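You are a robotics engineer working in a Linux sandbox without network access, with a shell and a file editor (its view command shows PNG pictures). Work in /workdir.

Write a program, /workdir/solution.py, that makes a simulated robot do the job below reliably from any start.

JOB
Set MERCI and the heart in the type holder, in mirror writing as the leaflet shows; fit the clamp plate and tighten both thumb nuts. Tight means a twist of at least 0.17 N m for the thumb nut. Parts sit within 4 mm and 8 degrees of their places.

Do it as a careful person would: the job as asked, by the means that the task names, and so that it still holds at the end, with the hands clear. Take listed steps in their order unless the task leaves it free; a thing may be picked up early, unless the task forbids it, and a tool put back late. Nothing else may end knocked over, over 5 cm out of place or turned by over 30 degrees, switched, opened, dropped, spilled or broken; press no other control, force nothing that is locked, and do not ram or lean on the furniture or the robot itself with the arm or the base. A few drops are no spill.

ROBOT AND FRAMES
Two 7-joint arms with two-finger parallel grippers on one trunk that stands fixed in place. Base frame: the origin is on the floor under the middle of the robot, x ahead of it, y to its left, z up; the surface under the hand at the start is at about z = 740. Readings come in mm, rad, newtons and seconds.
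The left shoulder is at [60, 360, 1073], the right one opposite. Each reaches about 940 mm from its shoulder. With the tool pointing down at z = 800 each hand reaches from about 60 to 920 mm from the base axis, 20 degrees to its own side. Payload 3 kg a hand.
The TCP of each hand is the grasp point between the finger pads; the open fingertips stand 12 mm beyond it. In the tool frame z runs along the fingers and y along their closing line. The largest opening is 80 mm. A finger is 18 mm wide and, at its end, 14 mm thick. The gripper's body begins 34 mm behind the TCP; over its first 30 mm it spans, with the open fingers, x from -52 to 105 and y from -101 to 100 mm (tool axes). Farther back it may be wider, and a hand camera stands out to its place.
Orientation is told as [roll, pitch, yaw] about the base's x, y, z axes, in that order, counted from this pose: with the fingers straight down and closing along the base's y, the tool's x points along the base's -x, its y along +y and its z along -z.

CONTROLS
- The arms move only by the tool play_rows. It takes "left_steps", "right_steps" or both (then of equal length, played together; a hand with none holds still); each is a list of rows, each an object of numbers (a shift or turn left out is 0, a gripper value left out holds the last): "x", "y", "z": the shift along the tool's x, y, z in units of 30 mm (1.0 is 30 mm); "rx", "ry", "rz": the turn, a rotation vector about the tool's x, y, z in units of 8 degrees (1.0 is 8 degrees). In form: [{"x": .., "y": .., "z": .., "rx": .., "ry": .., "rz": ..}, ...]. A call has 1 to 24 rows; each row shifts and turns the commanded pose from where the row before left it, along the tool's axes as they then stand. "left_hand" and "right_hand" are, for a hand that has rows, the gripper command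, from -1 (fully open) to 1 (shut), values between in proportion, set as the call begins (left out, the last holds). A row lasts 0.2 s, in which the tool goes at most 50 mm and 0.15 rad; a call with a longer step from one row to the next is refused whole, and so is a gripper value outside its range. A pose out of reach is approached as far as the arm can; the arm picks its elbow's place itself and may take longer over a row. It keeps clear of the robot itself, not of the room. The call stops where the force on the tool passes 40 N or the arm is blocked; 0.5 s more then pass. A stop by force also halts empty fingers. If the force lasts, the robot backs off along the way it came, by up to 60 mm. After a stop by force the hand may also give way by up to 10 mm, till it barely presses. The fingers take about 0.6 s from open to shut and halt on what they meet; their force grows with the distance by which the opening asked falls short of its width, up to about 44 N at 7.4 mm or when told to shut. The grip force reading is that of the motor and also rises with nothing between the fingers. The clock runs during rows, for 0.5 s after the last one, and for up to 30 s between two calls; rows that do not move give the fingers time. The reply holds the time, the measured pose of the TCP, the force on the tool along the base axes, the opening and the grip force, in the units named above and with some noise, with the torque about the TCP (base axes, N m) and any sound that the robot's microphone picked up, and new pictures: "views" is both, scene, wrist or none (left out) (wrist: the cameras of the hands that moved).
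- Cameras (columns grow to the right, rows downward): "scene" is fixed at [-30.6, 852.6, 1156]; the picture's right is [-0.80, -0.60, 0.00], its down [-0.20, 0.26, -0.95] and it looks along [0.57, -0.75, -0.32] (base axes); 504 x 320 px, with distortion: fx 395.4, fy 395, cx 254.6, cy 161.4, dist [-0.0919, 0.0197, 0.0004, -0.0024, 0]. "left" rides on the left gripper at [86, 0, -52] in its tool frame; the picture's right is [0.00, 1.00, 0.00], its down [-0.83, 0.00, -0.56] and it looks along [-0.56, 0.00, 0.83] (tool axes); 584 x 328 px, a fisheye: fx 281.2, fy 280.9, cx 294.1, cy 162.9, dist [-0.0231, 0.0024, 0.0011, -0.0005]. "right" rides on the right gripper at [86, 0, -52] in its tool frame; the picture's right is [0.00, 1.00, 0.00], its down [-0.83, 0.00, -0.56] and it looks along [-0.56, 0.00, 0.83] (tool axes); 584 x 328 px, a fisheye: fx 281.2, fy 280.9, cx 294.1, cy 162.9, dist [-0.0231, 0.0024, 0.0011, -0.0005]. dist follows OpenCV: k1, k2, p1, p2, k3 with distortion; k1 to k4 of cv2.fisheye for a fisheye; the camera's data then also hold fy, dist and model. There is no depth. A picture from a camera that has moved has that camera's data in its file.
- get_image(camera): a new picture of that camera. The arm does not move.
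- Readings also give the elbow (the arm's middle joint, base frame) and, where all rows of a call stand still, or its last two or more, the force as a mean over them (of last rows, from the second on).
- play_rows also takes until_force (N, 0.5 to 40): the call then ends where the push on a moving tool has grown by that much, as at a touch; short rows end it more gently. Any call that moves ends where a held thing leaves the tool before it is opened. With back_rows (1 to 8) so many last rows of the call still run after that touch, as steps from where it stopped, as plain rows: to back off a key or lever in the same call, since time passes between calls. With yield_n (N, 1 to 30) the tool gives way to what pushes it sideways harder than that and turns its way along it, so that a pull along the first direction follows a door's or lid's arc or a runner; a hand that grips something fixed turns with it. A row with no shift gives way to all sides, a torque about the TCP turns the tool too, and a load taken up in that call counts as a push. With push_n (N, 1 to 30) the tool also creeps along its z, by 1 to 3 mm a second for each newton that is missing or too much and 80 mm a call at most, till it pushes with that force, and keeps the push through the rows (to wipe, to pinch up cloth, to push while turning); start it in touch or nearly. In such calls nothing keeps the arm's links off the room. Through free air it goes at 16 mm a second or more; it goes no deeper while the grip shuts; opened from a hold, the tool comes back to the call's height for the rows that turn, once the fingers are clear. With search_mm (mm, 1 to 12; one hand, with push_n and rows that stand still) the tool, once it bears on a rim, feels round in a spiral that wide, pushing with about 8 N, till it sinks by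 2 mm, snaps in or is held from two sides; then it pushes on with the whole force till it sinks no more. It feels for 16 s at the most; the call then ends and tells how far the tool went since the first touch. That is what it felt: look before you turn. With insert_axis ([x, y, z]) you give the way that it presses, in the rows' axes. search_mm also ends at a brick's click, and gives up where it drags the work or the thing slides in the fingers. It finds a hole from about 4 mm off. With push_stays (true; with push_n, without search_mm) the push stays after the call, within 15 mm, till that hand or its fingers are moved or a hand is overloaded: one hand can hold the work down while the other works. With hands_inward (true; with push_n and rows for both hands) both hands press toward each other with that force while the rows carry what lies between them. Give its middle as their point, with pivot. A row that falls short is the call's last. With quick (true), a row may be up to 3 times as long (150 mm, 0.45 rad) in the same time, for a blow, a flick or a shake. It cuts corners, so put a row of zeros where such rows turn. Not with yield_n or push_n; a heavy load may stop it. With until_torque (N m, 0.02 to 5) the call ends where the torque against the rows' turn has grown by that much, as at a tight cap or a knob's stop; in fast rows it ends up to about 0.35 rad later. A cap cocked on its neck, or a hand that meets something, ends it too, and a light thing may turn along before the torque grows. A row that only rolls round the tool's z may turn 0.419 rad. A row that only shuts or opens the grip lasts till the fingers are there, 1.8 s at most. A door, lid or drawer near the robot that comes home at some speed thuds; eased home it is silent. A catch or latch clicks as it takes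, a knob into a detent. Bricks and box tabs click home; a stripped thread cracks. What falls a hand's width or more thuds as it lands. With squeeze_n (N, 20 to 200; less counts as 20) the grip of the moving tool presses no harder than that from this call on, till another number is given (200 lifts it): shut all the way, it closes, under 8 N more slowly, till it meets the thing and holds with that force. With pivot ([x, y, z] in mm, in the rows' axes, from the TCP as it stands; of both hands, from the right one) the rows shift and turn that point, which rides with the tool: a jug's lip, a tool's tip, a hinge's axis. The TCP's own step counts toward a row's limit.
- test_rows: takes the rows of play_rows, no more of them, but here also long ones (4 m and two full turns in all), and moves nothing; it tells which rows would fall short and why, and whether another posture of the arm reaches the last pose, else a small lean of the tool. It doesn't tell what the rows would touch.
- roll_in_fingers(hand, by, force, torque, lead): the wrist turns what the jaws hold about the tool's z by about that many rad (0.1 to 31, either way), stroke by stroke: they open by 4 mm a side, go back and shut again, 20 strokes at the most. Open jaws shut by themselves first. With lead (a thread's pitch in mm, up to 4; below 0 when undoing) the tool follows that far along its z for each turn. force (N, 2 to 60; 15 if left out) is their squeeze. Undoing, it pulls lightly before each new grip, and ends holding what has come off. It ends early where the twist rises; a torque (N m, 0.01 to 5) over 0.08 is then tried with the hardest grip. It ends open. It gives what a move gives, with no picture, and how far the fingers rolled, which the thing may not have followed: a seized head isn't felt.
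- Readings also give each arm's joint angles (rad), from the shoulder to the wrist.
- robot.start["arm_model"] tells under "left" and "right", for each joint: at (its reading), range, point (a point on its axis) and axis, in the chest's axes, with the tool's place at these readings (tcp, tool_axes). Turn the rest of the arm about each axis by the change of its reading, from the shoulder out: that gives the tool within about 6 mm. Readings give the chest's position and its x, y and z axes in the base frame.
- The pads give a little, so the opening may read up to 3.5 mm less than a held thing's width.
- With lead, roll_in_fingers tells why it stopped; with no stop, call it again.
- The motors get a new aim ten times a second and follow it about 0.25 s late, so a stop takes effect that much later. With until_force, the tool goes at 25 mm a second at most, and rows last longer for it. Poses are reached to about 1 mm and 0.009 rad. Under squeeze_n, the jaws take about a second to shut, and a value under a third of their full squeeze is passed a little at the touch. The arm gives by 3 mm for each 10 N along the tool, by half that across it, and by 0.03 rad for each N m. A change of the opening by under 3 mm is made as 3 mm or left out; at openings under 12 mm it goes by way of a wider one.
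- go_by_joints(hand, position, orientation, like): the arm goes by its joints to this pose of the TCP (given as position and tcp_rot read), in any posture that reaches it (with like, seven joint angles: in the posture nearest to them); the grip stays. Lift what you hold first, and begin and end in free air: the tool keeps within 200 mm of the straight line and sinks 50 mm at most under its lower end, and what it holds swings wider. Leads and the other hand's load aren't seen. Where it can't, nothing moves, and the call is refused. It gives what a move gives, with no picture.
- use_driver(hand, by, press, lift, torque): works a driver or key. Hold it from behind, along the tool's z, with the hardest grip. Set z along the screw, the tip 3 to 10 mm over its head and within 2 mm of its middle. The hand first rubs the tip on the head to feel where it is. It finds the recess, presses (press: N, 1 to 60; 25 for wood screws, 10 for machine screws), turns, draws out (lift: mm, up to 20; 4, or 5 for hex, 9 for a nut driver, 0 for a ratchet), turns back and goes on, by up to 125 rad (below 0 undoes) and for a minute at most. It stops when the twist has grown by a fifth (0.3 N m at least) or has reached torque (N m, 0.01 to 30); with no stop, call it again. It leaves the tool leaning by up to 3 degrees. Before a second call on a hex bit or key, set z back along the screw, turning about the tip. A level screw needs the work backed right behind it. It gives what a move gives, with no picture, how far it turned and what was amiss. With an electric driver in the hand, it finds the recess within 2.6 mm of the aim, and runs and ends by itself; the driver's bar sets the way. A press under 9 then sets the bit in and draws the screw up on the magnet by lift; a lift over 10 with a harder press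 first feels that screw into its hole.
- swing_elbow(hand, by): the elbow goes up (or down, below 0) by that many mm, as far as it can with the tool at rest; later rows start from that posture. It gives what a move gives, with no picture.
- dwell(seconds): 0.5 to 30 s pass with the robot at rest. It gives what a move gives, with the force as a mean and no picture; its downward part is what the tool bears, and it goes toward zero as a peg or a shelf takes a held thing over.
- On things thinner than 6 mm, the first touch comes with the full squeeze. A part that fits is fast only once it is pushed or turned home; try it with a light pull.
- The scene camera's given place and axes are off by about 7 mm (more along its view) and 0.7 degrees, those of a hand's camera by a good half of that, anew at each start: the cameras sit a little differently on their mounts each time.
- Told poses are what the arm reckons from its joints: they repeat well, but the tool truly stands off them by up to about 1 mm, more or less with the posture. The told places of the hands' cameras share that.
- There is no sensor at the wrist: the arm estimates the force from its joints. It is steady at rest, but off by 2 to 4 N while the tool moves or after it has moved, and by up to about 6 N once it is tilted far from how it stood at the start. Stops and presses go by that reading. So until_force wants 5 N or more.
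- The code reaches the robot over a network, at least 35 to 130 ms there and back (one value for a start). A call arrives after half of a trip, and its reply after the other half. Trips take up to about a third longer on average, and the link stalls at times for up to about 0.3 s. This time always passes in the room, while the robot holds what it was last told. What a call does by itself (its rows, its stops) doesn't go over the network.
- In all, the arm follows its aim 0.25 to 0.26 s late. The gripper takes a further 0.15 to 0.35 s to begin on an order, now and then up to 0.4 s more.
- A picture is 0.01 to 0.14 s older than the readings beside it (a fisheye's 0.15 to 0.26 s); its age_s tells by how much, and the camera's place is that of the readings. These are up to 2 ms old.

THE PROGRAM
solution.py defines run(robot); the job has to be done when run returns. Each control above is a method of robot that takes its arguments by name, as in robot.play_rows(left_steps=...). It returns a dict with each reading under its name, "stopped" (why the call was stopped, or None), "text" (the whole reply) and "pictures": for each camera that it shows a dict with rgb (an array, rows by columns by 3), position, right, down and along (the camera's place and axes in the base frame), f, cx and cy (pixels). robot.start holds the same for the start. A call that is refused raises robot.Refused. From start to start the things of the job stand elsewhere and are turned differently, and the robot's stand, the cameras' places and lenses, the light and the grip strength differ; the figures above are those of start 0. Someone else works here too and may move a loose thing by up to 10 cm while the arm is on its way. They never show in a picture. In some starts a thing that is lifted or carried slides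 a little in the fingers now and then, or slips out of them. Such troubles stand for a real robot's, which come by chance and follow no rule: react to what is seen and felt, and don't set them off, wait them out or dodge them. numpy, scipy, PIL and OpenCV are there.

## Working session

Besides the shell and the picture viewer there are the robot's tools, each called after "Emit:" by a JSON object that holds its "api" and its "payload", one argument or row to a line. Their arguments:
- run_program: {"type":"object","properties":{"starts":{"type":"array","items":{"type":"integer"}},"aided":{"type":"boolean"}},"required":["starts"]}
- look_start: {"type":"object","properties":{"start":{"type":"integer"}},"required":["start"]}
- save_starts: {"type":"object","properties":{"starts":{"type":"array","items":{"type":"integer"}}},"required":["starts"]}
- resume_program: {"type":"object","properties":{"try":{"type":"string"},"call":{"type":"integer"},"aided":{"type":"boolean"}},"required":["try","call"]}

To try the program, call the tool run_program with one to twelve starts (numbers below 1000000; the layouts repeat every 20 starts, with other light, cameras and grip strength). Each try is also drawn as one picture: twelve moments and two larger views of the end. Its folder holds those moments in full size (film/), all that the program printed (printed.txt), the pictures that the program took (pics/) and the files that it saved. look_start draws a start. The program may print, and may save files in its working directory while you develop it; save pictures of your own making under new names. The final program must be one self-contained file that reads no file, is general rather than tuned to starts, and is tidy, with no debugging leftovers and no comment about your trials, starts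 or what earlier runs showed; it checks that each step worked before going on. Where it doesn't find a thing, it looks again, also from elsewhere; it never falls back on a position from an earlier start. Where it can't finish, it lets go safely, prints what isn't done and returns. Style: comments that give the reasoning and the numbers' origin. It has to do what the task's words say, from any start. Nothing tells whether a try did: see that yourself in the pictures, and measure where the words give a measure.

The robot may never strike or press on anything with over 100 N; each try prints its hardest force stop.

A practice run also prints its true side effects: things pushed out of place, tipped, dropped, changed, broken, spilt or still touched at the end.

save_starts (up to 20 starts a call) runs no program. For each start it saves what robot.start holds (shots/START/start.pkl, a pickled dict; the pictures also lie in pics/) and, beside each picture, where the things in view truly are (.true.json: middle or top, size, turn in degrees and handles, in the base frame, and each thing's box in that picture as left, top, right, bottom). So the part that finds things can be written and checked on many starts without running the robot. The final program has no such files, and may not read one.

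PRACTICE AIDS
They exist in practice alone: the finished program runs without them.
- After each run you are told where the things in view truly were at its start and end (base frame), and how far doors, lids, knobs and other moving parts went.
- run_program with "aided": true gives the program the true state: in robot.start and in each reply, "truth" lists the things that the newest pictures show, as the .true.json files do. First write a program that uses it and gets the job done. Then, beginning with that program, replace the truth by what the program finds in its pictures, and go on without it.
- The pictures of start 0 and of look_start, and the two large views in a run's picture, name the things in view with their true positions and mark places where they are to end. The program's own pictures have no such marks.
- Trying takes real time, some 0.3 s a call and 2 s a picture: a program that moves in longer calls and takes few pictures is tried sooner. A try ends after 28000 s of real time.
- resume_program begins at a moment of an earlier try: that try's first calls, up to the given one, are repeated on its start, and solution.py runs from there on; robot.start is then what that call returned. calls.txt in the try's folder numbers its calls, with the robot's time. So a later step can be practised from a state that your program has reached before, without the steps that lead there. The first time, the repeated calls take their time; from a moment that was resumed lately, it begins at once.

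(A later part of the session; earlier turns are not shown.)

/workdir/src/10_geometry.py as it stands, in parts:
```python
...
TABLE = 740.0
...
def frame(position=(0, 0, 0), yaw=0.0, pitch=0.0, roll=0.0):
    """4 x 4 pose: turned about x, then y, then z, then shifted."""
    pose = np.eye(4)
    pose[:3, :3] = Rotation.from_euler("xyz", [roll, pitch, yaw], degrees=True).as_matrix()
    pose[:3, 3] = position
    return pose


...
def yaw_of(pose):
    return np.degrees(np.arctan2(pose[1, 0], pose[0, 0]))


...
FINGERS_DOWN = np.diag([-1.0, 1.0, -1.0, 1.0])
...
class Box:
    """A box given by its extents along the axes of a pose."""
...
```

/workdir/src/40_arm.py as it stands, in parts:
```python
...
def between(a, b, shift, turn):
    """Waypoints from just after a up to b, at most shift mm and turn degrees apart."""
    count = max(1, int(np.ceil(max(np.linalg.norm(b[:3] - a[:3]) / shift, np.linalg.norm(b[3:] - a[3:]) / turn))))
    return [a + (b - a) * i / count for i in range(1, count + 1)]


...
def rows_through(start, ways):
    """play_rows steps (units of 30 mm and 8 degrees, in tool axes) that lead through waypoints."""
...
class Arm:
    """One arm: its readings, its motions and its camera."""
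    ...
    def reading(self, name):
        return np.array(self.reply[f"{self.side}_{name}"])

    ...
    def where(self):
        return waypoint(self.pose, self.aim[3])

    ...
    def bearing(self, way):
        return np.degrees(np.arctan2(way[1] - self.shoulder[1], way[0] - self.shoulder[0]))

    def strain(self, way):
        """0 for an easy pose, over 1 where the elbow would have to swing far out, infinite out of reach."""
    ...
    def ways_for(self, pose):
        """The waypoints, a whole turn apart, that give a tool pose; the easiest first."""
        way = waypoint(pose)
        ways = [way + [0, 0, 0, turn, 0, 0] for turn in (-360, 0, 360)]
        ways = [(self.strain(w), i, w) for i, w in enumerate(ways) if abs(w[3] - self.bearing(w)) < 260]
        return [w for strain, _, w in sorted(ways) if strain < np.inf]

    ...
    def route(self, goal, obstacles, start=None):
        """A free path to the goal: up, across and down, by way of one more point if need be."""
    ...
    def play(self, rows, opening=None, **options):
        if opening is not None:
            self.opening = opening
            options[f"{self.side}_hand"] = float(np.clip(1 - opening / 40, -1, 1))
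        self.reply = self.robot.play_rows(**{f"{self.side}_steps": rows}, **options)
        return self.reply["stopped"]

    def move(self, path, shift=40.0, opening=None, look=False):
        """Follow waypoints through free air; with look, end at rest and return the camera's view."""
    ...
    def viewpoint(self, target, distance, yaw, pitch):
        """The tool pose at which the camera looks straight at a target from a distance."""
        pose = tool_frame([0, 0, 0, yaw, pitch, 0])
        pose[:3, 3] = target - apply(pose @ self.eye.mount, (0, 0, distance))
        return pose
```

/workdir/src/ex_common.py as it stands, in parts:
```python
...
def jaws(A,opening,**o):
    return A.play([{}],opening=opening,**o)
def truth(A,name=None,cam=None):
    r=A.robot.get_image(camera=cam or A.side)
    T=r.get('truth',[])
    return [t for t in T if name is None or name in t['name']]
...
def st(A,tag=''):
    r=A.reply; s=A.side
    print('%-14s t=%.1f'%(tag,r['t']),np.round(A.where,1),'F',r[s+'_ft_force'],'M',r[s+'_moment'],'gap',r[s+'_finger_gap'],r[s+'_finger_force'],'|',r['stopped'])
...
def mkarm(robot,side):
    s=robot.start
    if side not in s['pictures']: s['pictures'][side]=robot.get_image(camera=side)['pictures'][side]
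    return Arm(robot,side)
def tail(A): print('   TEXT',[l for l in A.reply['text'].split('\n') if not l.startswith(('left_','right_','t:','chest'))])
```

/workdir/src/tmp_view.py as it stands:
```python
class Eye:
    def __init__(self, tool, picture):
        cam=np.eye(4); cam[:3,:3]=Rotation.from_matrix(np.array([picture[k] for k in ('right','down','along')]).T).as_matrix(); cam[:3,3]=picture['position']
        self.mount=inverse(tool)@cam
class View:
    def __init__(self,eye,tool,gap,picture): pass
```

Emit:
{"api": "resume_program", "payload": {
  "try": "runs/010_start4",
  "call": 156,
  "aided": true
}}

```text
start 4: the program ran to its end; ended at 430 s after 152 calls; force stops 0; side effects: none; picture: runs/011_start4/film.png
truly, at the start (base frame, mm): type holder middle [463.0, 32.0, 757.0], turned -92.0 degrees; heart stamp middle [563.0, 159.0, 754.0], turned -125.0 degrees; letter i stamp middle [338.0, 53.0, 754.0], turned -115.0 degrees; letter c stamp middle [325.0, 255.0, 754.0], turned 89.0 degrees; letter r stamp middle [319.0, 191.0, 754.0], turned 171.0 degrees; letter e stamp middle [340.0, 10.0, 754.0], turned 136.0 degrees; letter m stamp middle [357.0, 431.0, 754.0], turned -18.0 degrees; clamp plate middle [386.0, -218.0, 756.0], turned -92.0 degrees; thumb nut middle [301.0, -133.0, 751.0], turned -47.0 degrees; thumb nut middle [495.0, -158.0, 746.0], turned -166.0 degrees; letter a stamp middle [424.0, 311.0, 760.0], turned -90.0 degrees; letter l stamp middle [486.0, 259.0, 760.0], turned -90.0 degrees; type board middle [455.0, 285.0, 743.0], turned -90.0 degrees; small flower middle [434.0, 627.0, 758.0], turned -22.0 degrees; small flower middle [368.0, 593.0, 758.0], turned -56.0 degrees; small peg board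 middle [400.0, 660.0, 750.0], turned -90.0 degrees
truly, at the end (base frame, mm): type holder middle [463.0, 26.0, 757.0], turned -94.0 degrees; heart stamp middle [415.0, 65.0, 766.0], turned -93.0 degrees; letter i stamp middle [414.0, 49.0, 766.0], turned -93.0 degrees; letter c stamp middle [413.0, 35.0, 766.0], turned -93.0 degrees; letter r stamp middle [413.0, 21.0, 766.0], turned -93.0 degrees; letter e stamp middle [412.0, 7.0, 766.0], turned -93.0 degrees; letter m stamp middle [411.0, -8.0, 766.0], turned -93.0 degrees; clamp plate middle [413.0, 30.0, 762.0], turned -93.0 degrees; thumb nut middle [301.0, -133.0, 751.0], turned -47.0 degrees; thumb nut middle [408.0, -39.0, 770.0], turned 81.0 degrees; clamp rest middle [356.0, -217.0, 747.0], turned -92.0 degrees; small flower middle [368.0, 593.0, 758.0], turned -56.0 degrees; letter l stamp middle [486.0, 259.0, 760.0], turned -90.0 degrees; small flower middle [434.0, 627.0, 758.0], turned -22.0 degrees; small flower middle [368.0, 659.0, 758.0], turned -73.0 degrees; type board middle [455.0, 285.0, 743.0], turned -90.0 degrees
0.06 gap 23.4 [407.4 -39.3 778.9 233.3  -0.1  -0.1] [-2.5 -0.5  0.4] None
      type holder [463.0, 26.0, 757.0] -94.0 0 [740.0, 775.0]
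      thumb nut [408.0, -39.0, 771.0] -125.0 0 [766.0, 777.0]
24 t 381.5 back -0.03 shut -0.08 end 0.06 open 0.02 gap 23.7 [407.4 -39.  779.2 233.5   0.1  -0.2] [-1.1  1.2  1.7] None
      type holder [463.0, 26.0, 757.0] -94.0 0 [740.0, 775.0]
      thumb nut [408.0, -39.0, 771.0] 169.0 0 [766.0, 777.0]
25 t 387.8 back 0.02 shut 0.02 end -0.1 open -0.1 gap 24.0 [407.7 -39.  779.  233.5  -0.2  -0.1] [-1.1  0.9  0.6] None
      type holder [463.0, 26.0, 757.0] -94.0 0 [740.0, 775.0]
      thumb nut [408.0, -39.0, 771.0] 102.0 0 [766.0, 777.0]
26 t 393.4 back 0.09 shut 0.09 end -0.03 open -0.02 gap 24.0 [407.7 -38.9 779.6 233.4   0.    0.1] [-1.4  0.2  1.3] None
      type holder [463.0, 26.0, 757.0] -94.0 0 [740.0, 775.0]
      thumb nut [408.0, -39.0, 771.0] 37.0 0 [765.0, 776.0]
27 t 399.8 back -0.01 shut 0.0 end -0.04 open -0.02 gap 24.0 [408.4 -38.5 779.  233.3   0.1   0. ] [-2.4  0.5  2.1] None
      type holder [463.0, 26.0, 757.0] -94.0 0 [740.0, 775.0]
      thumb nut [408.0, -39.0, 771.0] -29.0 0 [765.0, 776.0]
28 t 406.1 back -0.14 shut -0.12 end 0.12 open 0.14 gap 23.4 [407.9 -38.8 779.7 233.3   0.   -0.1] [-1.6  1.   0.6] None
      type holder [463.0, 26.0, 757.0] -94.0 0 [740.0, 775.0]
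      thumb nut [408.0, -39.0, 771.0] -92.0 0 [765.0, 776.0]
29 t 412.3 back 0.05 shut 0.06 end -0.13 open -0.15 gap 23.4 [407.5 -38.9 779.4 233.6   0.1   0. ] [-2.1  1.2  0.5] None
      type holder [463.0, 26.0, 757.0] -94.0 0 [740.0, 775.0]
      thumb nut [408.0, -39.0, 770.0] -160.0 0 [765.0, 776.0]
30 t 418.1 back -0.02 shut -0.02 end 0.08 open 0.03 gap 23.7 [407.5 -39.  779.3 233.3   0.1   0.1] [-1.3  0.8 -0.3] None
      type holder [463.0, 26.0, 757.0] -94.0 0 [740.0, 775.0]
      thumb nut [408.0, -39.0, 770.0] 134.0 0 [765.0, 776.0]
31 t 423.7 back 0.09 shut 0.06 end 0.29 open 0.08 gap 23.4 [407.8 -38.6 779.  233.7  -0.3  -0.1] [-0.5  0.3  1.9] None
      type holder [463.0, 26.0, 757.0] -94.0 0 [740.0, 775.0]
      thumb nut [408.0, -39.0, 770.0] 91.0 0 [765.0, 776.0]
32 t 429.3 back -0.04 shut -0.03 end -0.08 open -0.01 gap 23.4 [407.6 -38.7 779.  261.1  -0.2   0. ] [0.  1.6 1.4] stopped in row 5 (right hand): the torqu
      type holder [463.0, 26.0, 757.0] -94.0 0 [740.0, 775.0]
      thumb nut [408.0, -39.0, 770.0] 81.0 0 [765.0, 776.0]
   TEXT ["right joints allow a turn about the tool's z of: [6.283, -0.698]"]
```

```bash
cd /workdir; cat runs/011_start4/printed.txt | cut -c1-200 | grep -v 'type holder'
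```

```text
               t=231.2 [408.1 -39.  778.8 233.1   0.    0.3] F [-1.2, 0.2, 0.5] M [-0.17, -0.12, 0.32] gap 24.3 29.2 | None
0 t 240.0 back -0.03 shut 0.03 end 0.02 open 0.03 gap 24.3 [408.3 -38.5 779.5 233.6  -0.1  -0.1] [1.9 2.7 0.8] None
      thumb nut [409.0, -38.0, 776.0] -107.0 0 [770.0, 781.0]
1 t 246.1 back -0.16 shut -0.08 end 0.23 open 0.23 gap 24.0 [407.9 -38.8 779.6 233.6   0.1  -0.2] [0.2 1.7 0.1] None
2 t 252.1 back 0.1 shut 0.0 end 0.14 open 0.14 gap 23.4 [407.7 -39.  779.4 233.6   0.1   0.1] [-0.5  0.2  0.8] None
3 t 257.9 back 0.19 shut 0.2 end 0.05 open 0.08 gap 23.4 [407.7 -39.2 779.7 233.4  -0.1  -0.1] [-1.   0.1  0.9] None
4 t 263.7 back 0.18 shut 0.12 end 0.04 open 0.07 gap 23.7 [407.8 -38.9 779.7 233.4   0.1   0. ] [-1.4  0.5  1.1] None
      thumb nut [408.0, -39.0, 775.0] -11.0 0 [769.0, 780.0]
5 t 269.2 back -0.08 shut -0.06 end 0.12 open 0.11 gap 24.0 [407.7 -39.2 779.5 253.5   0.2  -0.1] [-1.  -0.2  0.4] stopped in row 5 (right hand): the torqu
      thumb nut [408.0, -39.0, 775.0] -57.0 0 [769.0, 780.0]
6 t 274.9 back -0.02 shut 0.03 end 0.14 open 0.16 gap 23.4 [408.3 -38.8 779.4 233.4   0.1   0.1] [-0.4  2.2  1.2] None
7 t 281.5 back -0.03 shut -0.01 end 0.03 open 0.02 gap 23.7 [408.  -39.1 779.3 233.4   0.1   0. ] [ 0.1 -0.1  0.7] None
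8 t 287.2 back 0.03 shut 0.06 end -0.04 open -0.03 gap 24.0 [407.5 -39.1 779.2 233.4   0.2   0. ] [-1.9  0.6  0.3] None
      thumb nut [408.0, -39.0, 774.0] 102.0 0 [769.0, 780.0]
9 t 292.9 back 0.02 shut 0.03 end -0.11 open -0.11 gap 24.0 [407.9 -38.6 779.2 233.4   0.2   0.1] [ 0.5 -0.7  1.1] None
10 t 298.8 back -0.09 shut -0.01 end 0.01 open 0.01 gap 24.0 [408.  -38.6 779.2 233.5   0.1  -0.1] [0.  1.  0.8] None
11 t 304.6 back -0.01 shut -0.01 end 0.14 open 0.12 gap 23.4 [407.6 -38.8 779.3 233.3   0.2   0. ] [-0.3  1.5  0.6] None
12 t 310.4 back 0.07 shut 0.12 end -0.1 open -0.09 gap 23.4 [407.6 -38.8 779.5 233.2   0.2   0.1] [-0.6  0.6  1.8] None
      thumb nut [408.0, -39.0, 773.0] -160.0 0 [768.0, 779.0]
13 t 315.6 back -0.1 shut -0.18 end 0.05 open 0.03 gap 23.7 [407.8 -39.  779.2 272.5   0.3   0.1] [-0.8  1.4  1.2] stopped in row 4 (right hand): the torqu
      thumb nut [408.0, -39.0, 773.0] 173.0 0 [768.0, 779.0]
14 t 320.9 back 0.13 shut 0.12 end 0.18 open 0.08 gap 24.3 [407.5 -39.  779.2 233.5  -0.   -0.1] [-1.9  1.3  1. ] None
15 t 326.7 back 0.15 shut 0.14 end 0.01 open -0.03 gap 24.0 [407.1 -39.5 779.4 233.1   0.   -0.1] [-2.9 -2.8  0.9] None
16 t 332.4 back 0.05 shut -0.01 end -0.1 open -0.08 gap 23.4 [407.9 -39.  779.1 233.6   0.1   0. ] [-0.9  0.9  0.3] None
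      thumb nut [408.0, -39.0, 773.0] -21.0 0 [767.0, 778.0]
17 t 338.7 back -0.05 shut -0.02 end 0.05 open 0.08 gap 23.4 [407.9 -38.9 779.1 233.4   0.    0. ] [-0.5  1.1  0.9] None
18 t 344.8 back 0.22 shut 0.19 end 0.0 open 0.02 gap 23.7 [407.4 -39.3 779.1 233.2   0.    0. ] [-1.6 -2.5  1.5] None
19 t 352.5 back -0.07 shut -0.05 end 0.13 open 0.2 gap 24.0 [408.  -38.6 778.9 233.5   0.2   0.1] [-0.3  1.7  0.5] None
20 t 358.3 back 0.1 shut 0.13 end 0.01 open 0.03 gap 24.0 [407.7 -39.2 779.3 233.5   0.    0. ] [-0.3  0.4  0.9] None
      thumb nut [409.0, -39.0, 772.0] 72.0 0 [767.0, 778.0]
21 t 363.7 back 0.11 shut 0.07 end 0.04 open 0.07 gap 24.0 [407.7 -38.9 779.3 233.5   0.1   0.1] [-0.7  1.1 -0.1] None
22 t 369.2 back 0.09 shut 0.05 end 0.12 open 0.23 gap 23.4 [407.5 -39.1 779.3 233.3   0.1   0. ] [-3.1  1.1  1.1] None
23 t 375.1 back -0.1 shut -0.08 end 0.0 open 0.06 gap 23.4 [407.4 -39.3 778.9 233.3  -0.1  -0.1] [-2.5 -0.5  0.4] None
      thumb nut [408.0, -39.0, 771.0] -125.0 0 [766.0, 777.0]
24 t 381.5 back -0.03 shut -0.08 end 0.06 open 0.02 gap 23.7 [407.4 -39.  779.2 233.5   0.1  -0.2] [-1.1  1.2  1.7] None
      thumb nut [408.0, -39.0, 771.0] 169.0 0 [766.0, 777.0]
25 t 387.8 back 0.02 shut 0.02 end -0.1 open -0.1 gap 24.0 [407.7 -39.  779.  233.5  -0.2  -0.1] [-1.1  0.9  0.6] None
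      thumb nut [408.0, -39.0, 771.0] 102.0 0 [766.0, 777.0]
26 t 393.4 back 0.09 shut 0.09 end -0.03 open -0.02 gap 24.0 [407.7 -38.9 779.6 233.4   0.    0.1] [-1.4  0.2  1.3] None
      thumb nut [408.0, -39.0, 771.0] 37.0 0 [765.0, 776.0]
27 t 399.8 back -0.01 shut 0.0 end -0.04 open -0.02 gap 24.0 [408.4 -38.5 779.  233.3   0.1   0. ] [-2.4  0.5  2.1] None
      thumb nut [408.0, -39.0, 771.0] -29.0 0 [765.0, 776.0]
28 t 406.1 back -0.14 shut -0.12 end 0.12 open 0.14 gap 23.4 [407.9 -38.8 779.7 233.3   0.   -0.1] [-1.6  1.   0.6] None
      thumb nut [408.0, -39.0, 771.0] -92.0 0 [765.0, 776.0]
29 t 412.3 back 0.05 shut 0.06 end -0.13 open -0.15 gap 23.4 [407.5 -38.9 779.4 233.6   0.1   0. ] [-2.1  1.2  0.5] None
      thumb nut [408.0, -39.0, 770.0] -160.0 0 [765.0, 776.0]
30 t 418.1 back -0.02 shut -0.02 end 0.08 open 0.03 gap 23.7 [407.5 -39.  779.3 233.3   0.1   0.1] [-1.3  0.8 -0.3] None
      thumb nut [408.0, -39.0, 770.0] 134.0 0 [765.0, 776.0]
31 t 423.7 back 0.09 shut 0.06 end 0.29 open 0.08 gap 23.4 [407.8 -38.6 779.  233.7  -0.3  -0.1] [-0.5  0.3  1.9] None
      thumb nut [408.0, -39.0, 770.0] 91.0 0 [765.0, 776.0]
32 t 429.3 back -0.04 shut -0.03 end -0.08 open -0.01 gap 23.4 [407.6 -38.7 779.  261.1  -0.2   0. ] [0.  1.6 1.4] stopped in row 5 (right hand): the torqu
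      thumb nut [408.0, -39.0, 770.0] 81.0 0 [765.0, 776.0]
   TEXT ["right joints allow a turn about the tool's z of: [6.283, -0.698]"]
```

```bash
cd /workdir; cat > src/ex3.py <<'EOF'
def run(robot):
    A=mkarm(robot,'right'); A.aim[3]+=360; st(A)
    def nut(): return [(t['centre'][:2],t['yaw']) for t in truth(A) if t['name'] in('type holder',) or ('nut' in t['name'] and t['centre'][2]>760)]
    def at(d,z=0): return np.array([408.1,-39.0,779.5+z,266.4+d,0,0])
    def turn(goal,step,**o):
        ways=between(A.aim,goal,5,step)
        s=A.play(rows_through(A.aim,ways),**o)
        A.aim=A.where if s else goal
        return s
    def M(n=4):
        v=[A.reading('moment')[2]]
        for i in range(n-1):
            A.reply=robot.dwell(seconds=0.5); v.append(A.reading('moment')[2])
        return v
    for k,(ang,step,o) in enumerate([(20,4,{}),(20,4,{}),(20,4,{}),(40,4,{}),(40,4,{}),(66,11,{}),(66,11,{}),(30,2,{}),(30,4,dict(push_n=10)),(30,4,dict(push_n=10))]):
        turn(at(33),22)
        jaws(A,0); m0=M(2)
        s=turn(at(33-ang),step,**o); m1=M(); w=A.where; g=A.gap; n1=nut(); F=A.reading('ft_force')
        jaws(A,32); m2=M()
        print(k,ang,'shut',m0,'end',m1,'open',m2,'d %.2f'%(np.mean(m1)-np.mean(m2)),'gap',g,w[2:4].round(1),A.where[3].round(1),F,n1,nut(),s)
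    tail(A)
EOF
cat src/10_geometry.py src/tmp_view.py src/40_arm.py src/ex_common.py src/ex3.py > solution.py; tail -1 runs/011_start4/calls.txt
```

```text
308 429.4 s get_image
```

Emit:
{"api": "resume_program", "payload": {
  "try": "runs/011_start4",
  "call": 308,
  "aided": true
}}

```text
start 4: the program ran to its end; ended at 570 s after 130 calls; force stops 0; side effects: none; picture: runs/012_start4/film.png
truly, at the start (base frame, mm): type holder middle [463.0, 32.0, 757.0], turned -92.0 degrees; heart stamp middle [563.0, 159.0, 754.0], turned -125.0 degrees; letter i stamp middle [338.0, 53.0, 754.0], turned -115.0 degrees; letter c stamp middle [325.0, 255.0, 754.0], turned 89.0 degrees; letter r stamp middle [319.0, 191.0, 754.0], turned 171.0 degrees; letter e stamp middle [340.0, 10.0, 754.0], turned 136.0 degrees; letter m stamp middle [357.0, 431.0, 754.0], turned -18.0 degrees; clamp plate middle [386.0, -218.0, 756.0], turned -92.0 degrees; thumb nut middle [301.0, -133.0, 751.0], turned -47.0 degrees; thumb nut middle [495.0, -158.0, 746.0], turned -166.0 degrees; letter a stamp middle [424.0, 311.0, 760.0], turned -90.0 degrees; letter l stamp middle [486.0, 259.0, 760.0], turned -90.0 degrees; type board middle [455.0, 285.0, 743.0], turned -90.0 degrees; small flower middle [434.0, 627.0, 758.0], turned -22.0 degrees; small flower middle [368.0, 593.0, 758.0], turned -56.0 degrees; small peg board middle [400.0, 660.0, 750.0], turned -90.0 degrees
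truly, at the end (base frame, mm): type holder middle [464.0, 26.0, 757.0], turned -94.0 degrees; heart stamp middle [415.0, 65.0, 766.0], turned -93.0 degrees; letter i stamp middle [415.0, 49.0, 766.0], turned -93.0 degrees; letter c stamp middle [414.0, 36.0, 766.0], turned -93.0 degrees; letter r stamp middle [413.0, 21.0, 766.0], turned -93.0 degrees; letter e stamp middle [412.0, 8.0, 766.0], turned -93.0 degrees; letter m stamp middle [411.0, -8.0, 766.0], turned -93.0 degrees; clamp plate middle [413.0, 30.0, 762.0], turned -94.0 degrees; thumb nut middle [301.0, -133.0, 751.0], turned -47.0 degrees; thumb nut middle [409.0, -39.0, 770.0], turned 71.0 degrees; clamp rest middle [356.0, -217.0, 747.0], turned -92.0 degrees; small flower middle [368.0, 593.0, 758.0], turned -56.0 degrees; letter l stamp middle [486.0, 259.0, 760.0], turned -90.0 degrees; small flower middle [434.0, 627.0, 758.0], turned -22.0 degrees; small flower middle [368.0, 659.0, 758.0], turned -73.0 degrees; type board middle [455.0, 285.0, 743.0], turned -90.0 degrees
np.float64(-0.2), np.float64(-0.14), np.float64(-0.22), np.float64(-0.2)] open [np.float64(-0.13), np.float64(-0.15), np.float64(-0.13), np.float64(-0.13)] d -0.05 gap 23.4 [779.3 259.8] 259.7 [-0.3  1.3  0.7] [([464.0, 26.0], -94.0), ([409.0, -39.0], 76.0)] [([464.0, 26.0], -94.0), ([409.0, -39.0], 76.0)] None
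4 40 shut [np.float64(-0.09), np.float64(-0.03)] end [np.float64(-0.21), np.float64(-0.22), np.float64(-0.3), np.float64(-0.28)] open [np.float64(-0.23), np.float64(-0.22), np.float64(-0.23), np.float64(-0.24)] d -0.02 gap 23.4 [779.3 259.2] 259.7 [-2.9  3.8  1.9] [([463.0, 26.0], -94.0), ([408.0, -39.0], 76.0)] [([463.0, 26.0], -94.0), ([408.0, -39.0], 76.0)] None
5 66 shut [np.float64(0.12), np.float64(0.1)] end [np.float64(-0.01), np.float64(-0.07), np.float64(-0.07), np.float64(0.01)] open [np.float64(-0.08), np.float64(-0.07), np.float64(-0.06), np.float64(-0.08)] d 0.04 gap 24.0 [779.3 233.6] 233.6 [-3.3  2.3  0.8] [([463.0, 26.0], -94.0), ([408.0, -39.0], 75.0)] [([463.0, 26.0], -94.0), ([408.0, -39.0], 75.0)] None
6 66 shut [np.float64(0.17), np.float64(0.16)] end [np.float64(0.02), np.float64(0.04), np.float64(-0.05), np.float64(-0.05)] open [np.float64(0.0), np.float64(-0.01), np.float64(-0.01), np.float64(-0.01)] d -0.00 gap 24.0 [779.3 233.3] 233.3 [-3.6  2.5  0.5] [([463.0, 26.0], -94.0), ([408.0, -39.0], 74.0)] [([463.0, 26.0], -94.0), ([408.0, -39.0], 74.0)] None
7 30 shut [np.float64(0.16), np.float64(0.13)] end [np.float64(0.24), np.float64(0.13), np.float64(0.12), np.float64(0.13)] open [np.float64(0.13), np.float64(0.14), np.float64(0.14), np.float64(0.14)] d 0.02 gap 24.0 [779.3 269.5] 269.5 [-0.6 -0.3  1.7] [([463.0, 26.0], -94.0), ([408.0, -39.0], 73.0)] [([463.0, 26.0], -94.0), ([408.0, -39.0], 73.0)] None
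8 30 shut [np.float64(0.05), np.float64(0.05)] end [np.float64(0.14), np.float64(0.12), np.float64(0.08), np.float64(0.08)] open [np.float64(0.01), np.float64(0.02), np.float64(0.01), np.float64(0.01)] d 0.09 gap 24.0 [776.7 269.9] 269.8 [-2.3 -1.9  9.6] [([463.0, 26.0], -94.0), ([408.0, -39.0], 72.0)] [([463.0, 26.0], -94.0), ([408.0, -39.0], 72.0)] None
9 30 shut [np.float64(-0.07), np.float64(-0.04)] end [np.float64(0.17), np.float64(0.17), np.float64(0.01), np.float64(-0.08)] open [np.float64(-0.05), np.float64(-0.05), np.float64(-0.06), np.float64(-0.04)] d 0.12 gap 24.0 [776.8 269.8] 269.9 [-1.   2.9  8. ] [([464.0, 26.0], -94.0), ([409.0, -39.0], 71.0)] [([464.0, 26.0], -94.0), ([409.0, -39.0], 71.0)] None
   TEXT []
```

```bash
cd /workdir; cat runs/012_start4/printed.txt | sed -E 's/np.float64\(([^)]*)\)/\1/g' | cut -c1-300
```

```text
               t=429.4 [407.8 -38.7 779.1 261.2  -0.2   0. ] F [-0.4, 0.6, 0.9] M [-0.06, -0.05, -0.01] gap 32.3 0.1 | None
0 20 shut [-0.05, -0.04] end [0.09, -0.02, -0.03, -0.02] open [-0.05, -0.05, -0.06, -0.06] d 0.06 gap 24.0 [779.1 279.6] 279.6 [-0.5  0.5  0.6] [([463.0, 26.0], -94.0), ([408.0, -39.0], 80.0)] [([463.0, 26.0], -94.0), ([408.0, -39.0], 80.0)] None
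1 20 shut [-0.06, -0.08] end [0.06, -0.03, -0.03, -0.04] open [-0.15, -0.16, -0.15, -0.15] d 0.14 gap 24.0 [779.7 279.7] 279.7 [-3.3 -2.   1.1] [([463.0, 25.0], -94.0), ([408.0, -39.0], 78.0)] [([463.0, 25.0], -94.0), ([408.0, -39.0], 78.0)] None
2 20 shut [-0.08, -0.08] end [0.16, 0.05, -0.01, 0.01] open [0.02, 0.02, 0.02, 0.02] d 0.03 gap 24.0 [779.5 279.8] 279.6 [-0.5  1.2  0. ] [([463.0, 26.0], -94.0), ([408.0, -39.0], 77.0)] [([463.0, 26.0], -94.0), ([408.0, -39.0], 77.0)] None
3 40 shut [-0.1, -0.11] end [-0.2, -0.14, -0.22, -0.2] open [-0.13, -0.15, -0.13, -0.13] d -0.05 gap 23.4 [779.3 259.8] 259.7 [-0.3  1.3  0.7] [([464.0, 26.0], -94.0), ([409.0, -39.0], 76.0)] [([464.0, 26.0], -94.0), ([409.0, -39.0], 76.0)] None
4 40 shut [-0.09, -0.03] end [-0.21, -0.22, -0.3, -0.28] open [-0.23, -0.22, -0.23, -0.24] d -0.02 gap 23.4 [779.3 259.2] 259.7 [-2.9  3.8  1.9] [([463.0, 26.0], -94.0), ([408.0, -39.0], 76.0)] [([463.0, 26.0], -94.0), ([408.0, -39.0], 76.0)] None
5 66 shut [0.12, 0.1] end [-0.01, -0.07, -0.07, 0.01] open [-0.08, -0.07, -0.06, -0.08] d 0.04 gap 24.0 [779.3 233.6] 233.6 [-3.3  2.3  0.8] [([463.0, 26.0], -94.0), ([408.0, -39.0], 75.0)] [([463.0, 26.0], -94.0), ([408.0, -39.0], 75.0)] None
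6 66 shut [0.17, 0.16] end [0.02, 0.04, -0.05, -0.05] open [0.0, -0.01, -0.01, -0.01] d -0.00 gap 24.0 [779.3 233.3] 233.3 [-3.6  2.5  0.5] [([463.0, 26.0], -94.0), ([408.0, -39.0], 74.0)] [([463.0, 26.0], -94.0), ([408.0, -39.0], 74.0)] None
7 30 shut [0.16, 0.13] end [0.24, 0.13, 0.12, 0.13] open [0.13, 0.14, 0.14, 0.14] d 0.02 gap 24.0 [779.3 269.5] 269.5 [-0.6 -0.3  1.7] [([463.0, 26.0], -94.0), ([408.0, -39.0], 73.0)] [([463.0, 26.0], -94.0), ([408.0, -39.0], 73.0)] None
8 30 shut [0.05, 0.05] end [0.14, 0.12, 0.08, 0.08] open [0.01, 0.02, 0.01, 0.01] d 0.09 gap 24.0 [776.7 269.9] 269.8 [-2.3 -1.9  9.6] [([463.0, 26.0], -94.0), ([408.0, -39.0], 72.0)] [([463.0, 26.0], -94.0), ([408.0, -39.0], 72.0)] None
9 30 shut [-0.07, -0.04] end [0.17, 0.17, 0.01, -0.08] open [-0.05, -0.05, -0.06, -0.04] d 0.12 gap 24.0 [776.8 269.8] 269.9 [-1.   2.9  8. ] [([464.0, 26.0], -94.0), ([409.0, -39.0], 71.0)] [([464.0, 26.0], -94.0), ([409.0, -39.0], 71.0)] None
   TEXT []
```

```bash
cd /workdir; cat > src/ex3.py <<'EOF'
def run(robot):
    A=mkarm(robot,'right'); A.aim[3]+=360; st(A)
    def nut(): return [(t['centre'][:2],t['yaw']) for t in truth(A) if t['name'] in('type holder',) or ('nut' in t['name'] and t['centre'][2]>760)]
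    def at(d,z=0): return np.array([408.1,-39.0,779.5+z,266.4+d,0,0])
    for k,o in enumerate([dict(by=0.6,torque=0.2,lead=1),dict(by=0.6,torque=0.25,force=60,lead=1),dict(by=0.6,torque=0.3,force=60),dict(by=0.6,torque=0.4,force=60,lead=1)]):
        A.move([at(30)],10,opening=32)
        A.reply=robot.roll_in_fingers(hand='right',**o); A.aim=A.where; st(A,'roll'); tail(A); print(o,nut())
    A.move([at(0,4)],10,opening=32)
    jaws(A,0); st(A,'grip')
    for i in range(8):
        A.play([dict(z=2/30)]); st(A,'push%d'%i)
        if A.reply['stopped']: break
    jaws(A,32); st(A,'open')
EOF
cat src/10_geometry.py src/tmp_view.py src/40_arm.py src/ex_common.py src/ex3.py > solution.py
```

```text
(no output)
```

Emit:
{"api": "resume_program", "payload": {
  "try": "runs/011_start4",
  "call": 308,
  "aided": true
}}

```text
start 4: the program ran to its end; ended at 499 s after 23 calls; force stops 1, the hardest at 59 N; side effects: wj clamp is still touched; picture: runs/013_start4/film.png
truly, at the start (base frame, mm): type holder middle [463.0, 32.0, 757.0], turned -92.0 degrees; heart stamp middle [563.0, 159.0, 754.0], turned -125.0 degrees; letter i stamp middle [338.0, 53.0, 754.0], turned -115.0 degrees; letter c stamp middle [325.0, 255.0, 754.0], turned 89.0 degrees; letter r stamp middle [319.0, 191.0, 754.0], turned 171.0 degrees; letter e stamp middle [340.0, 10.0, 754.0], turned 136.0 degrees; letter m stamp middle [357.0, 431.0, 754.0], turned -18.0 degrees; clamp plate middle [386.0, -218.0, 756.0], turned -92.0 degrees; thumb nut middle [301.0, -133.0, 751.0], turned -47.0 degrees; thumb nut middle [495.0, -158.0, 746.0], turned -166.0 degrees; letter a stamp middle [424.0, 311.0, 760.0], turned -90.0 degrees; letter l stamp middle [486.0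, 259.0, 760.0], turned -90.0 degrees; type board middle [455.0, 285.0, 743.0], turned -90.0 degrees; small flower middle [434.0, 627.0, 758.0], turned -22.0 degrees; small flower middle [368.0, 593.0, 758.0], turned -56.0 degrees; small peg board middle [400.0, 660.0, 750.0], turned -90.0 degrees
truly, at the end (base frame, mm): type holder middle [464.0, 25.0, 757.0], turned -94.0 degrees; heart stamp middle [415.0, 64.0, 766.0], turned -93.0 degrees; letter i stamp middle [414.0, 48.0, 766.0], turned -93.0 degrees; letter c stamp middle [414.0, 35.0, 766.0], turned -93.0 degrees; letter r stamp middle [413.0, 20.0, 766.0], turned -93.0 degrees; letter e stamp middle [412.0, 7.0, 766.0], turned -93.0 degrees; letter m stamp middle [411.0, -9.0, 766.0], turned -93.0 degrees; clamp plate middle [413.0, 29.0, 762.0], turned -93.0 degrees; thumb nut middle [301.0, -133.0, 751.0], turned -47.0 degrees; thumb nut middle [409.0, -39.0, 770.0], turned 78.0 degrees; clamp rest middle [356.0, -217.0, 747.0], turned -92.0 degrees; small flower middle [368.0, 593.0, 758.0], turned -56.0 degrees; letter l stamp middle [486.0, 259.0, 760.0], turned -90.0 degrees; small flower middle [434.0, 627.0, 758.0], turned -22.0 degrees; small flower middle [368.0, 659.0, 758.0], turned -73.0 degrees; type board middle [455.0, 285.0, 743.0], turned -90.0 degrees
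, 'lead': 1} [([463.0, 26.0], -94.0), ([408.0, -39.0], 81.0)]
roll           t=457.3 [407.8 -38.7 779.5 294.6   0.    0.1] F [-0.7, 0.7, 0.4] M [-0.22, -0.11, 0.16] gap 36.2 0.0 | the twist at the wrist rose to the torque asked for
   TEXT ['fingers rolled: 0.017', 'strokes: 2', 'stopped: the twist at the wrist rose to the torque asked for']
{'by': 0.6, 'torque': 0.25, 'force': 60, 'lead': 1} [([463.0, 26.0], -94.0), ([408.0, -39.0], 80.0)]
roll           t=471.9 [407.8 -38.7 779.6 292.   -0.1   0.1] F [0.1, 0.7, 1.0] M [0.03, -0.11, -0.08] gap 36.2 0.1 | the twist at the wrist rose to the torque asked for
   TEXT ['fingers rolled: 0.035', 'strokes: 2', 'stopped: the twist at the wrist rose to the torque asked for']
{'by': 0.6, 'torque': 0.3, 'force': 60} [([463.0, 26.0], -94.0), ([408.0, -39.0], 78.0)]
roll           t=487.7 [407.7 -38.6 779.4 263.   -0.1   0. ] F [-1.7, 1.0, 0.5] M [0.02, -0.37, 0.03] gap 36.5 0.0 | None
   TEXT ['fingers rolled: 0.593', 'strokes: 2']
{'by': 0.6, 'torque': 0.4, 'force': 60, 'lead': 1} [([463.0, 25.0], -94.0), ([408.0, -39.0], 77.0)]
grip           t=490.4 [407.7 -39.  783.9 266.6  -0.2   0. ] F [-2.4, 1.2, 0.9] M [-0.07, -0.09, -0.21] gap 23.4 29.4 | None
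push0          t=491.3 [407.7 -39.  783.9 266.6  -0.2   0. ] F [-3.1, -0.7, 6.8] M [-0.09, -0.13, -0.11] gap 23.4 29.1 | None
push1          t=492.1 [407.9 -39.  783.9 266.6  -0.1   0. ] F [-3.6, -2.3, 12.5] M [-0.1, -0.12, -0.13] gap 23.4 29.2 | None
push2          t=492.9 [407.8 -38.8 783.  266.5  -0.1   0. ] F [-4.6, -3.0, 16.2] M [-0.04, -0.03, -0.15] gap 23.4 29.1 | None
push3          t=493.7 [408.  -38.4 781.6 266.4  -0.1   0.1] F [-4.4, -2.3, 16.1] M [-0.08, -0.07, -0.12] gap 23.4 29.0 | None
push4          t=494.6 [408.1 -38.6 781.  266.5   0.    0.1] F [-6.0, -1.2, 21.0] M [-0.04, -0.09, -0.13] gap 23.7 29.0 | None
push5          t=495.4 [408.2 -38.5 780.7 266.5   0.    0.1] F [-6.6, -2.5, 25.3] M [-0.05, -0.09, -0.13] gap 23.7 28.8 | None
push6          t=496.2 [408.2 -38.5 780.5 266.5   0.    0.1] F [-7.1, -3.7, 31.2] M [-0.07, -0.06, -0.11] gap 23.7 28.7 | None
push7          t=497.2 [408.3 -38.8 776.6 266.5   0.    0. ] F [-3.6, -2.4, 1.4] M [0.03, -0.22, 0.04] gap 23.7 28.3 | stopped in row 1 (right hand): the force on the tool passed its limit at 59 N (the readings are from after the stop); the commanded pose is now the measured one
open           t=498.4 [408.4 -38.8 776.6 266.5   0.    0. ] F [-1.0, 0.9, 0.7] M [-0.08, -0.22, 0.05] gap 31.7 0.0 | None
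```

```bash
cd /workdir; cat $(ls -d runs/* | tail -1)/printed.txt | sed -E 's/np.float64\(([^)]*)\)/\1/g' | cut -c1-300
```

```text
               t=429.4 [407.8 -38.8 778.8 261.2  -0.2   0. ] F [-0.4, 0.6, 0.9] M [-0.06, -0.05, -0.01] gap 32.3 0.1 | None
roll           t=443.1 [407.8 -38.8 779.6 295.8   0.    0. ] F [-1.4, 0.1, 0.5] M [0.12, -0.24, 0.11] gap 37.4 0.1 | the twist at the wrist rose to the torque asked for
   TEXT ['fingers rolled: 0.035', 'strokes: 2', 'stopped: the twist at the wrist rose to the torque asked for']
{'by': 0.6, 'torque': 0.2, 'lead': 1} [([463.0, 26.0], -94.0), ([408.0, -39.0], 81.0)]
roll           t=457.3 [407.8 -38.7 779.5 294.6   0.    0.1] F [-0.7, 0.7, 0.4] M [-0.22, -0.11, 0.16] gap 36.2 0.0 | the twist at the wrist rose to the torque asked for
   TEXT ['fingers rolled: 0.017', 'strokes: 2', 'stopped: the twist at the wrist rose to the torque asked for']
{'by': 0.6, 'torque': 0.25, 'force': 60, 'lead': 1} [([463.0, 26.0], -94.0), ([408.0, -39.0], 80.0)]
roll           t=471.9 [407.8 -38.7 779.6 292.   -0.1   0.1] F [0.1, 0.7, 1.0] M [0.03, -0.11, -0.08] gap 36.2 0.1 | the twist at the wrist rose to the torque asked for
   TEXT ['fingers rolled: 0.035', 'strokes: 2', 'stopped: the twist at the wrist rose to the torque asked for']
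{'by': 0.6, 'torque': 0.3, 'force': 60} [([463.0, 26.0], -94.0), ([408.0, -39.0], 78.0)]
roll           t=487.7 [407.7 -38.6 779.4 263.   -0.1   0. ] F [-1.7, 1.0, 0.5] M [0.02, -0.37, 0.03] gap 36.5 0.0 | None
   TEXT ['fingers rolled: 0.593', 'strokes: 2']
{'by': 0.6, 'torque': 0.4, 'force': 60, 'lead': 1} [([463.0, 25.0], -94.0), ([408.0, -39.0], 77.0)]
grip           t=490.4 [407.7 -39.  783.9 266.6  -0.2   0. ] F [-2.4, 1.2, 0.9] M [-0.07, -0.09, -0.21] gap 23.4 29.4 | None
push0          t=491.3 [407.7 -39.  783.9 266.6  -0.2   0. ] F [-3.1, -0.7, 6.8] M [-0.09, -0.13, -0.11] gap 23.4 29.1 | None
push1          t=492.1 [407.9 -39.  783.9 266.6  -0.1   0. ] F [-3.6, -2.3, 12.5] M [-0.1, -0.12, -0.13] gap 23.4 29.2 | None
push2          t=492.9 [407.8 -38.8 783.  266.5  -0.1   0. ] F [-4.6, -3.0, 16.2] M [-0.04, -0.03, -0.15] gap 23.4 29.1 | None
push3          t=493.7 [408.  -38.4 781.6 266.4  -0.1   0.1] F [-4.4, -2.3, 16.1] M [-0.08, -0.07, -0.12] gap 23.4 29.0 | None
push4          t=494.6 [408.1 -38.6 781.  266.5   0.    0.1] F [-6.0, -1.2, 21.0] M [-0.04, -0.09, -0.13] gap 23.7 29.0 | None
push5          t=495.4 [408.2 -38.5 780.7 266.5   0.    0.1] F [-6.6, -2.5, 25.3] M [-0.05, -0.09, -0.13] gap 23.7 28.8 | None
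push6          t=496.2 [408.2 -38.5 780.5 266.5   0.    0.1] F [-7.1, -3.7, 31.2] M [-0.07, -0.06, -0.11] gap 23.7 28.7 | None
push7          t=497.2 [408.3 -38.8 776.6 266.5   0.    0. ] F [-3.6, -2.4, 1.4] M [0.03, -0.22, 0.04] gap 23.7 28.3 | stopped in row 1 (right hand): the force on the tool passed its limit at 59 N (the readings are from after the stop); the commanded pose is now the measured one
open           t=498.4 [408.4 -38.8 776.6 266.5   0.    0. ] F [-1.0, 0.9, 0.7] M [-0.08, -0.22, 0.05] gap 31.7 0.0 | None
```

```bash
cd /workdir; cat > src/collect.py <<'EOF'
import pickle
TRUTH={}
def rec(arm,name,extra=None):
    r=arm.reply
    for t in r.get('truth',[]):
        key=t['name']
        if key=='thumb nut' or 'flower' in key or 'bead' in key or 'reel' in key: key+=str([round(c/12) for c in t['centre']])
        TRUTH[key]=t
    LOG.append(dict(name=name,side=arm.side,reply={k:v for k,v in r.items() if k not in('text',)},aim=arm.aim.copy()))
LOG=[]
def run(robot):
    try: work(robot)
    finally:
        pickle.dump(dict(start=robot.start,log=LOG,truth=TRUTH),open('data.pkl','wb'))
def work(robot):
    L,R=Arm(robot,'left'),Arm(robot,'right')
    rec(L,'start');rec(R,'start')
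    for A in (L,R):
        A.move([np.r_[A.aim[:2],1070,0,0,0],np.array([400,A.sign*560,1060,0,0,0.])])
    for A in (L,R):
        s=A.sign
        for i,(w,g) in enumerate((([410,s*400,1060,0,22,0],80),([490,s*400,1070,0,0,0],0),([490,s*130,1070,0,0,0],0),([410,s*130,1060,0,22,0],40))):
            A.move([np.array(w,float)]*4,opening=g,look=True); rec(A,'survey%d'%i)
        A.move([np.array([400,A.sign*560,1060,0,0,0.])],opening=80)
    def tp(t): return frame((*t['centre'][:2],TABLE),t['yaw'])
    def obstacles():
        obs=[Box((-2000,2000),(-2000,2000),(0,TABLE+37))]
        if 'leaflet' in TRUTH: obs.append(Box((-210,210),(0,297),(-130,0),frame((0,-96.5,0),roll=63.2)).at(tp(TRUTH['leaflet']),14))
        else: obs.append(Box((-400,400),(0,297),(-130,0),frame((0,-96.5,0),roll=63.2)).at(frame((790,-100,TABLE),-90),14))
        return obs
    H=tp(TRUTH['type holder'])@frame((0,-50.7,19.5))
    def go(A,name,poses,opening=None):
        for pose in poses:
            for w in A.ways_for(pose):
                if A.strain(w)>1.5: continue
                p=A.route(w,obstacles())
                if p is not None:
                    try: A.move(p+[p[-1]]*2,45,opening=opening,look=True)
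                    except Trouble as e: print(e); continue
                    rec(A,name); return True
        print(name,'none')
    def visit(A,name,target,dist,yaws,pitches,opening=None):
        return go(A,name,(A.viewpoint(target,d,yaw,pitch) for pitch in pitches for d in (dist,dist+30,dist+70) for yaw in yaws),opening)
    for A in (L,R):
        b=A.bearing(H[:3,3])
        for i,(dy,pitch,d,g) in enumerate(((0,28,240,80),(80,25,170,20),(0,0,170,50),(-85,0,190,80),(-170,20,180,35))):
            visit(A,'holder%d'%i,H[:3,3],d,[b+A.sign*dy+k for k in (0,15,-15,30,-30)],[pitch,pitch-15],g)
        go(A,'holder5',[H@frame((20,0,h),f)@FINGERS_DOWN for h in (60,90) for f in (0,180)],18)
        if A is R:
            P=tp(TRUTH['clamp plate'])@frame((0,0,19)); b=A.bearing(P[:3,3])
            visit(A,'plate0',P[:3,3],200,[b,b+30,b-30],[30,15,0],54)
            visit(A,'plate1',P[:3,3],160,[yaw_of(P),yaw_of(P)+180],[0,15])
        for k,t in list(TRUTH.items()):
            if (A is L and 'stamp' in k) or (A is R and 'nut' in k):
                c=np.array(t['centre']); c[2]=t['foot_top_z'][1]; b=A.bearing(c)
                visit(A,k+'/top',c,150,[b,b+40,b-40,b+80,b-80],[30,15,0],32)
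                if ' a ' in k or ' l ' in k: continue
                visit(A,k+'/pre',c,130,[t['yaw'],t['yaw']+180,t['yaw']+90,t['yaw']-90],[0,15])
                if t['tilt']:
                    for dy in (-110,100,-200): visit(A,k+'/x%d'%dy,c,135,[b+A.sign*dy+j for j in (0,20,-20)],[0,15])
        try: A.go(np.array([400,A.sign*560,1060,0,0,0.]),obstacles())
        except Trouble as e: print(e)
EOF
cat src/10_geometry.py src/tmp_view.py src/40_arm.py src/collect.py > solution.py
```

```text
(no output)
```

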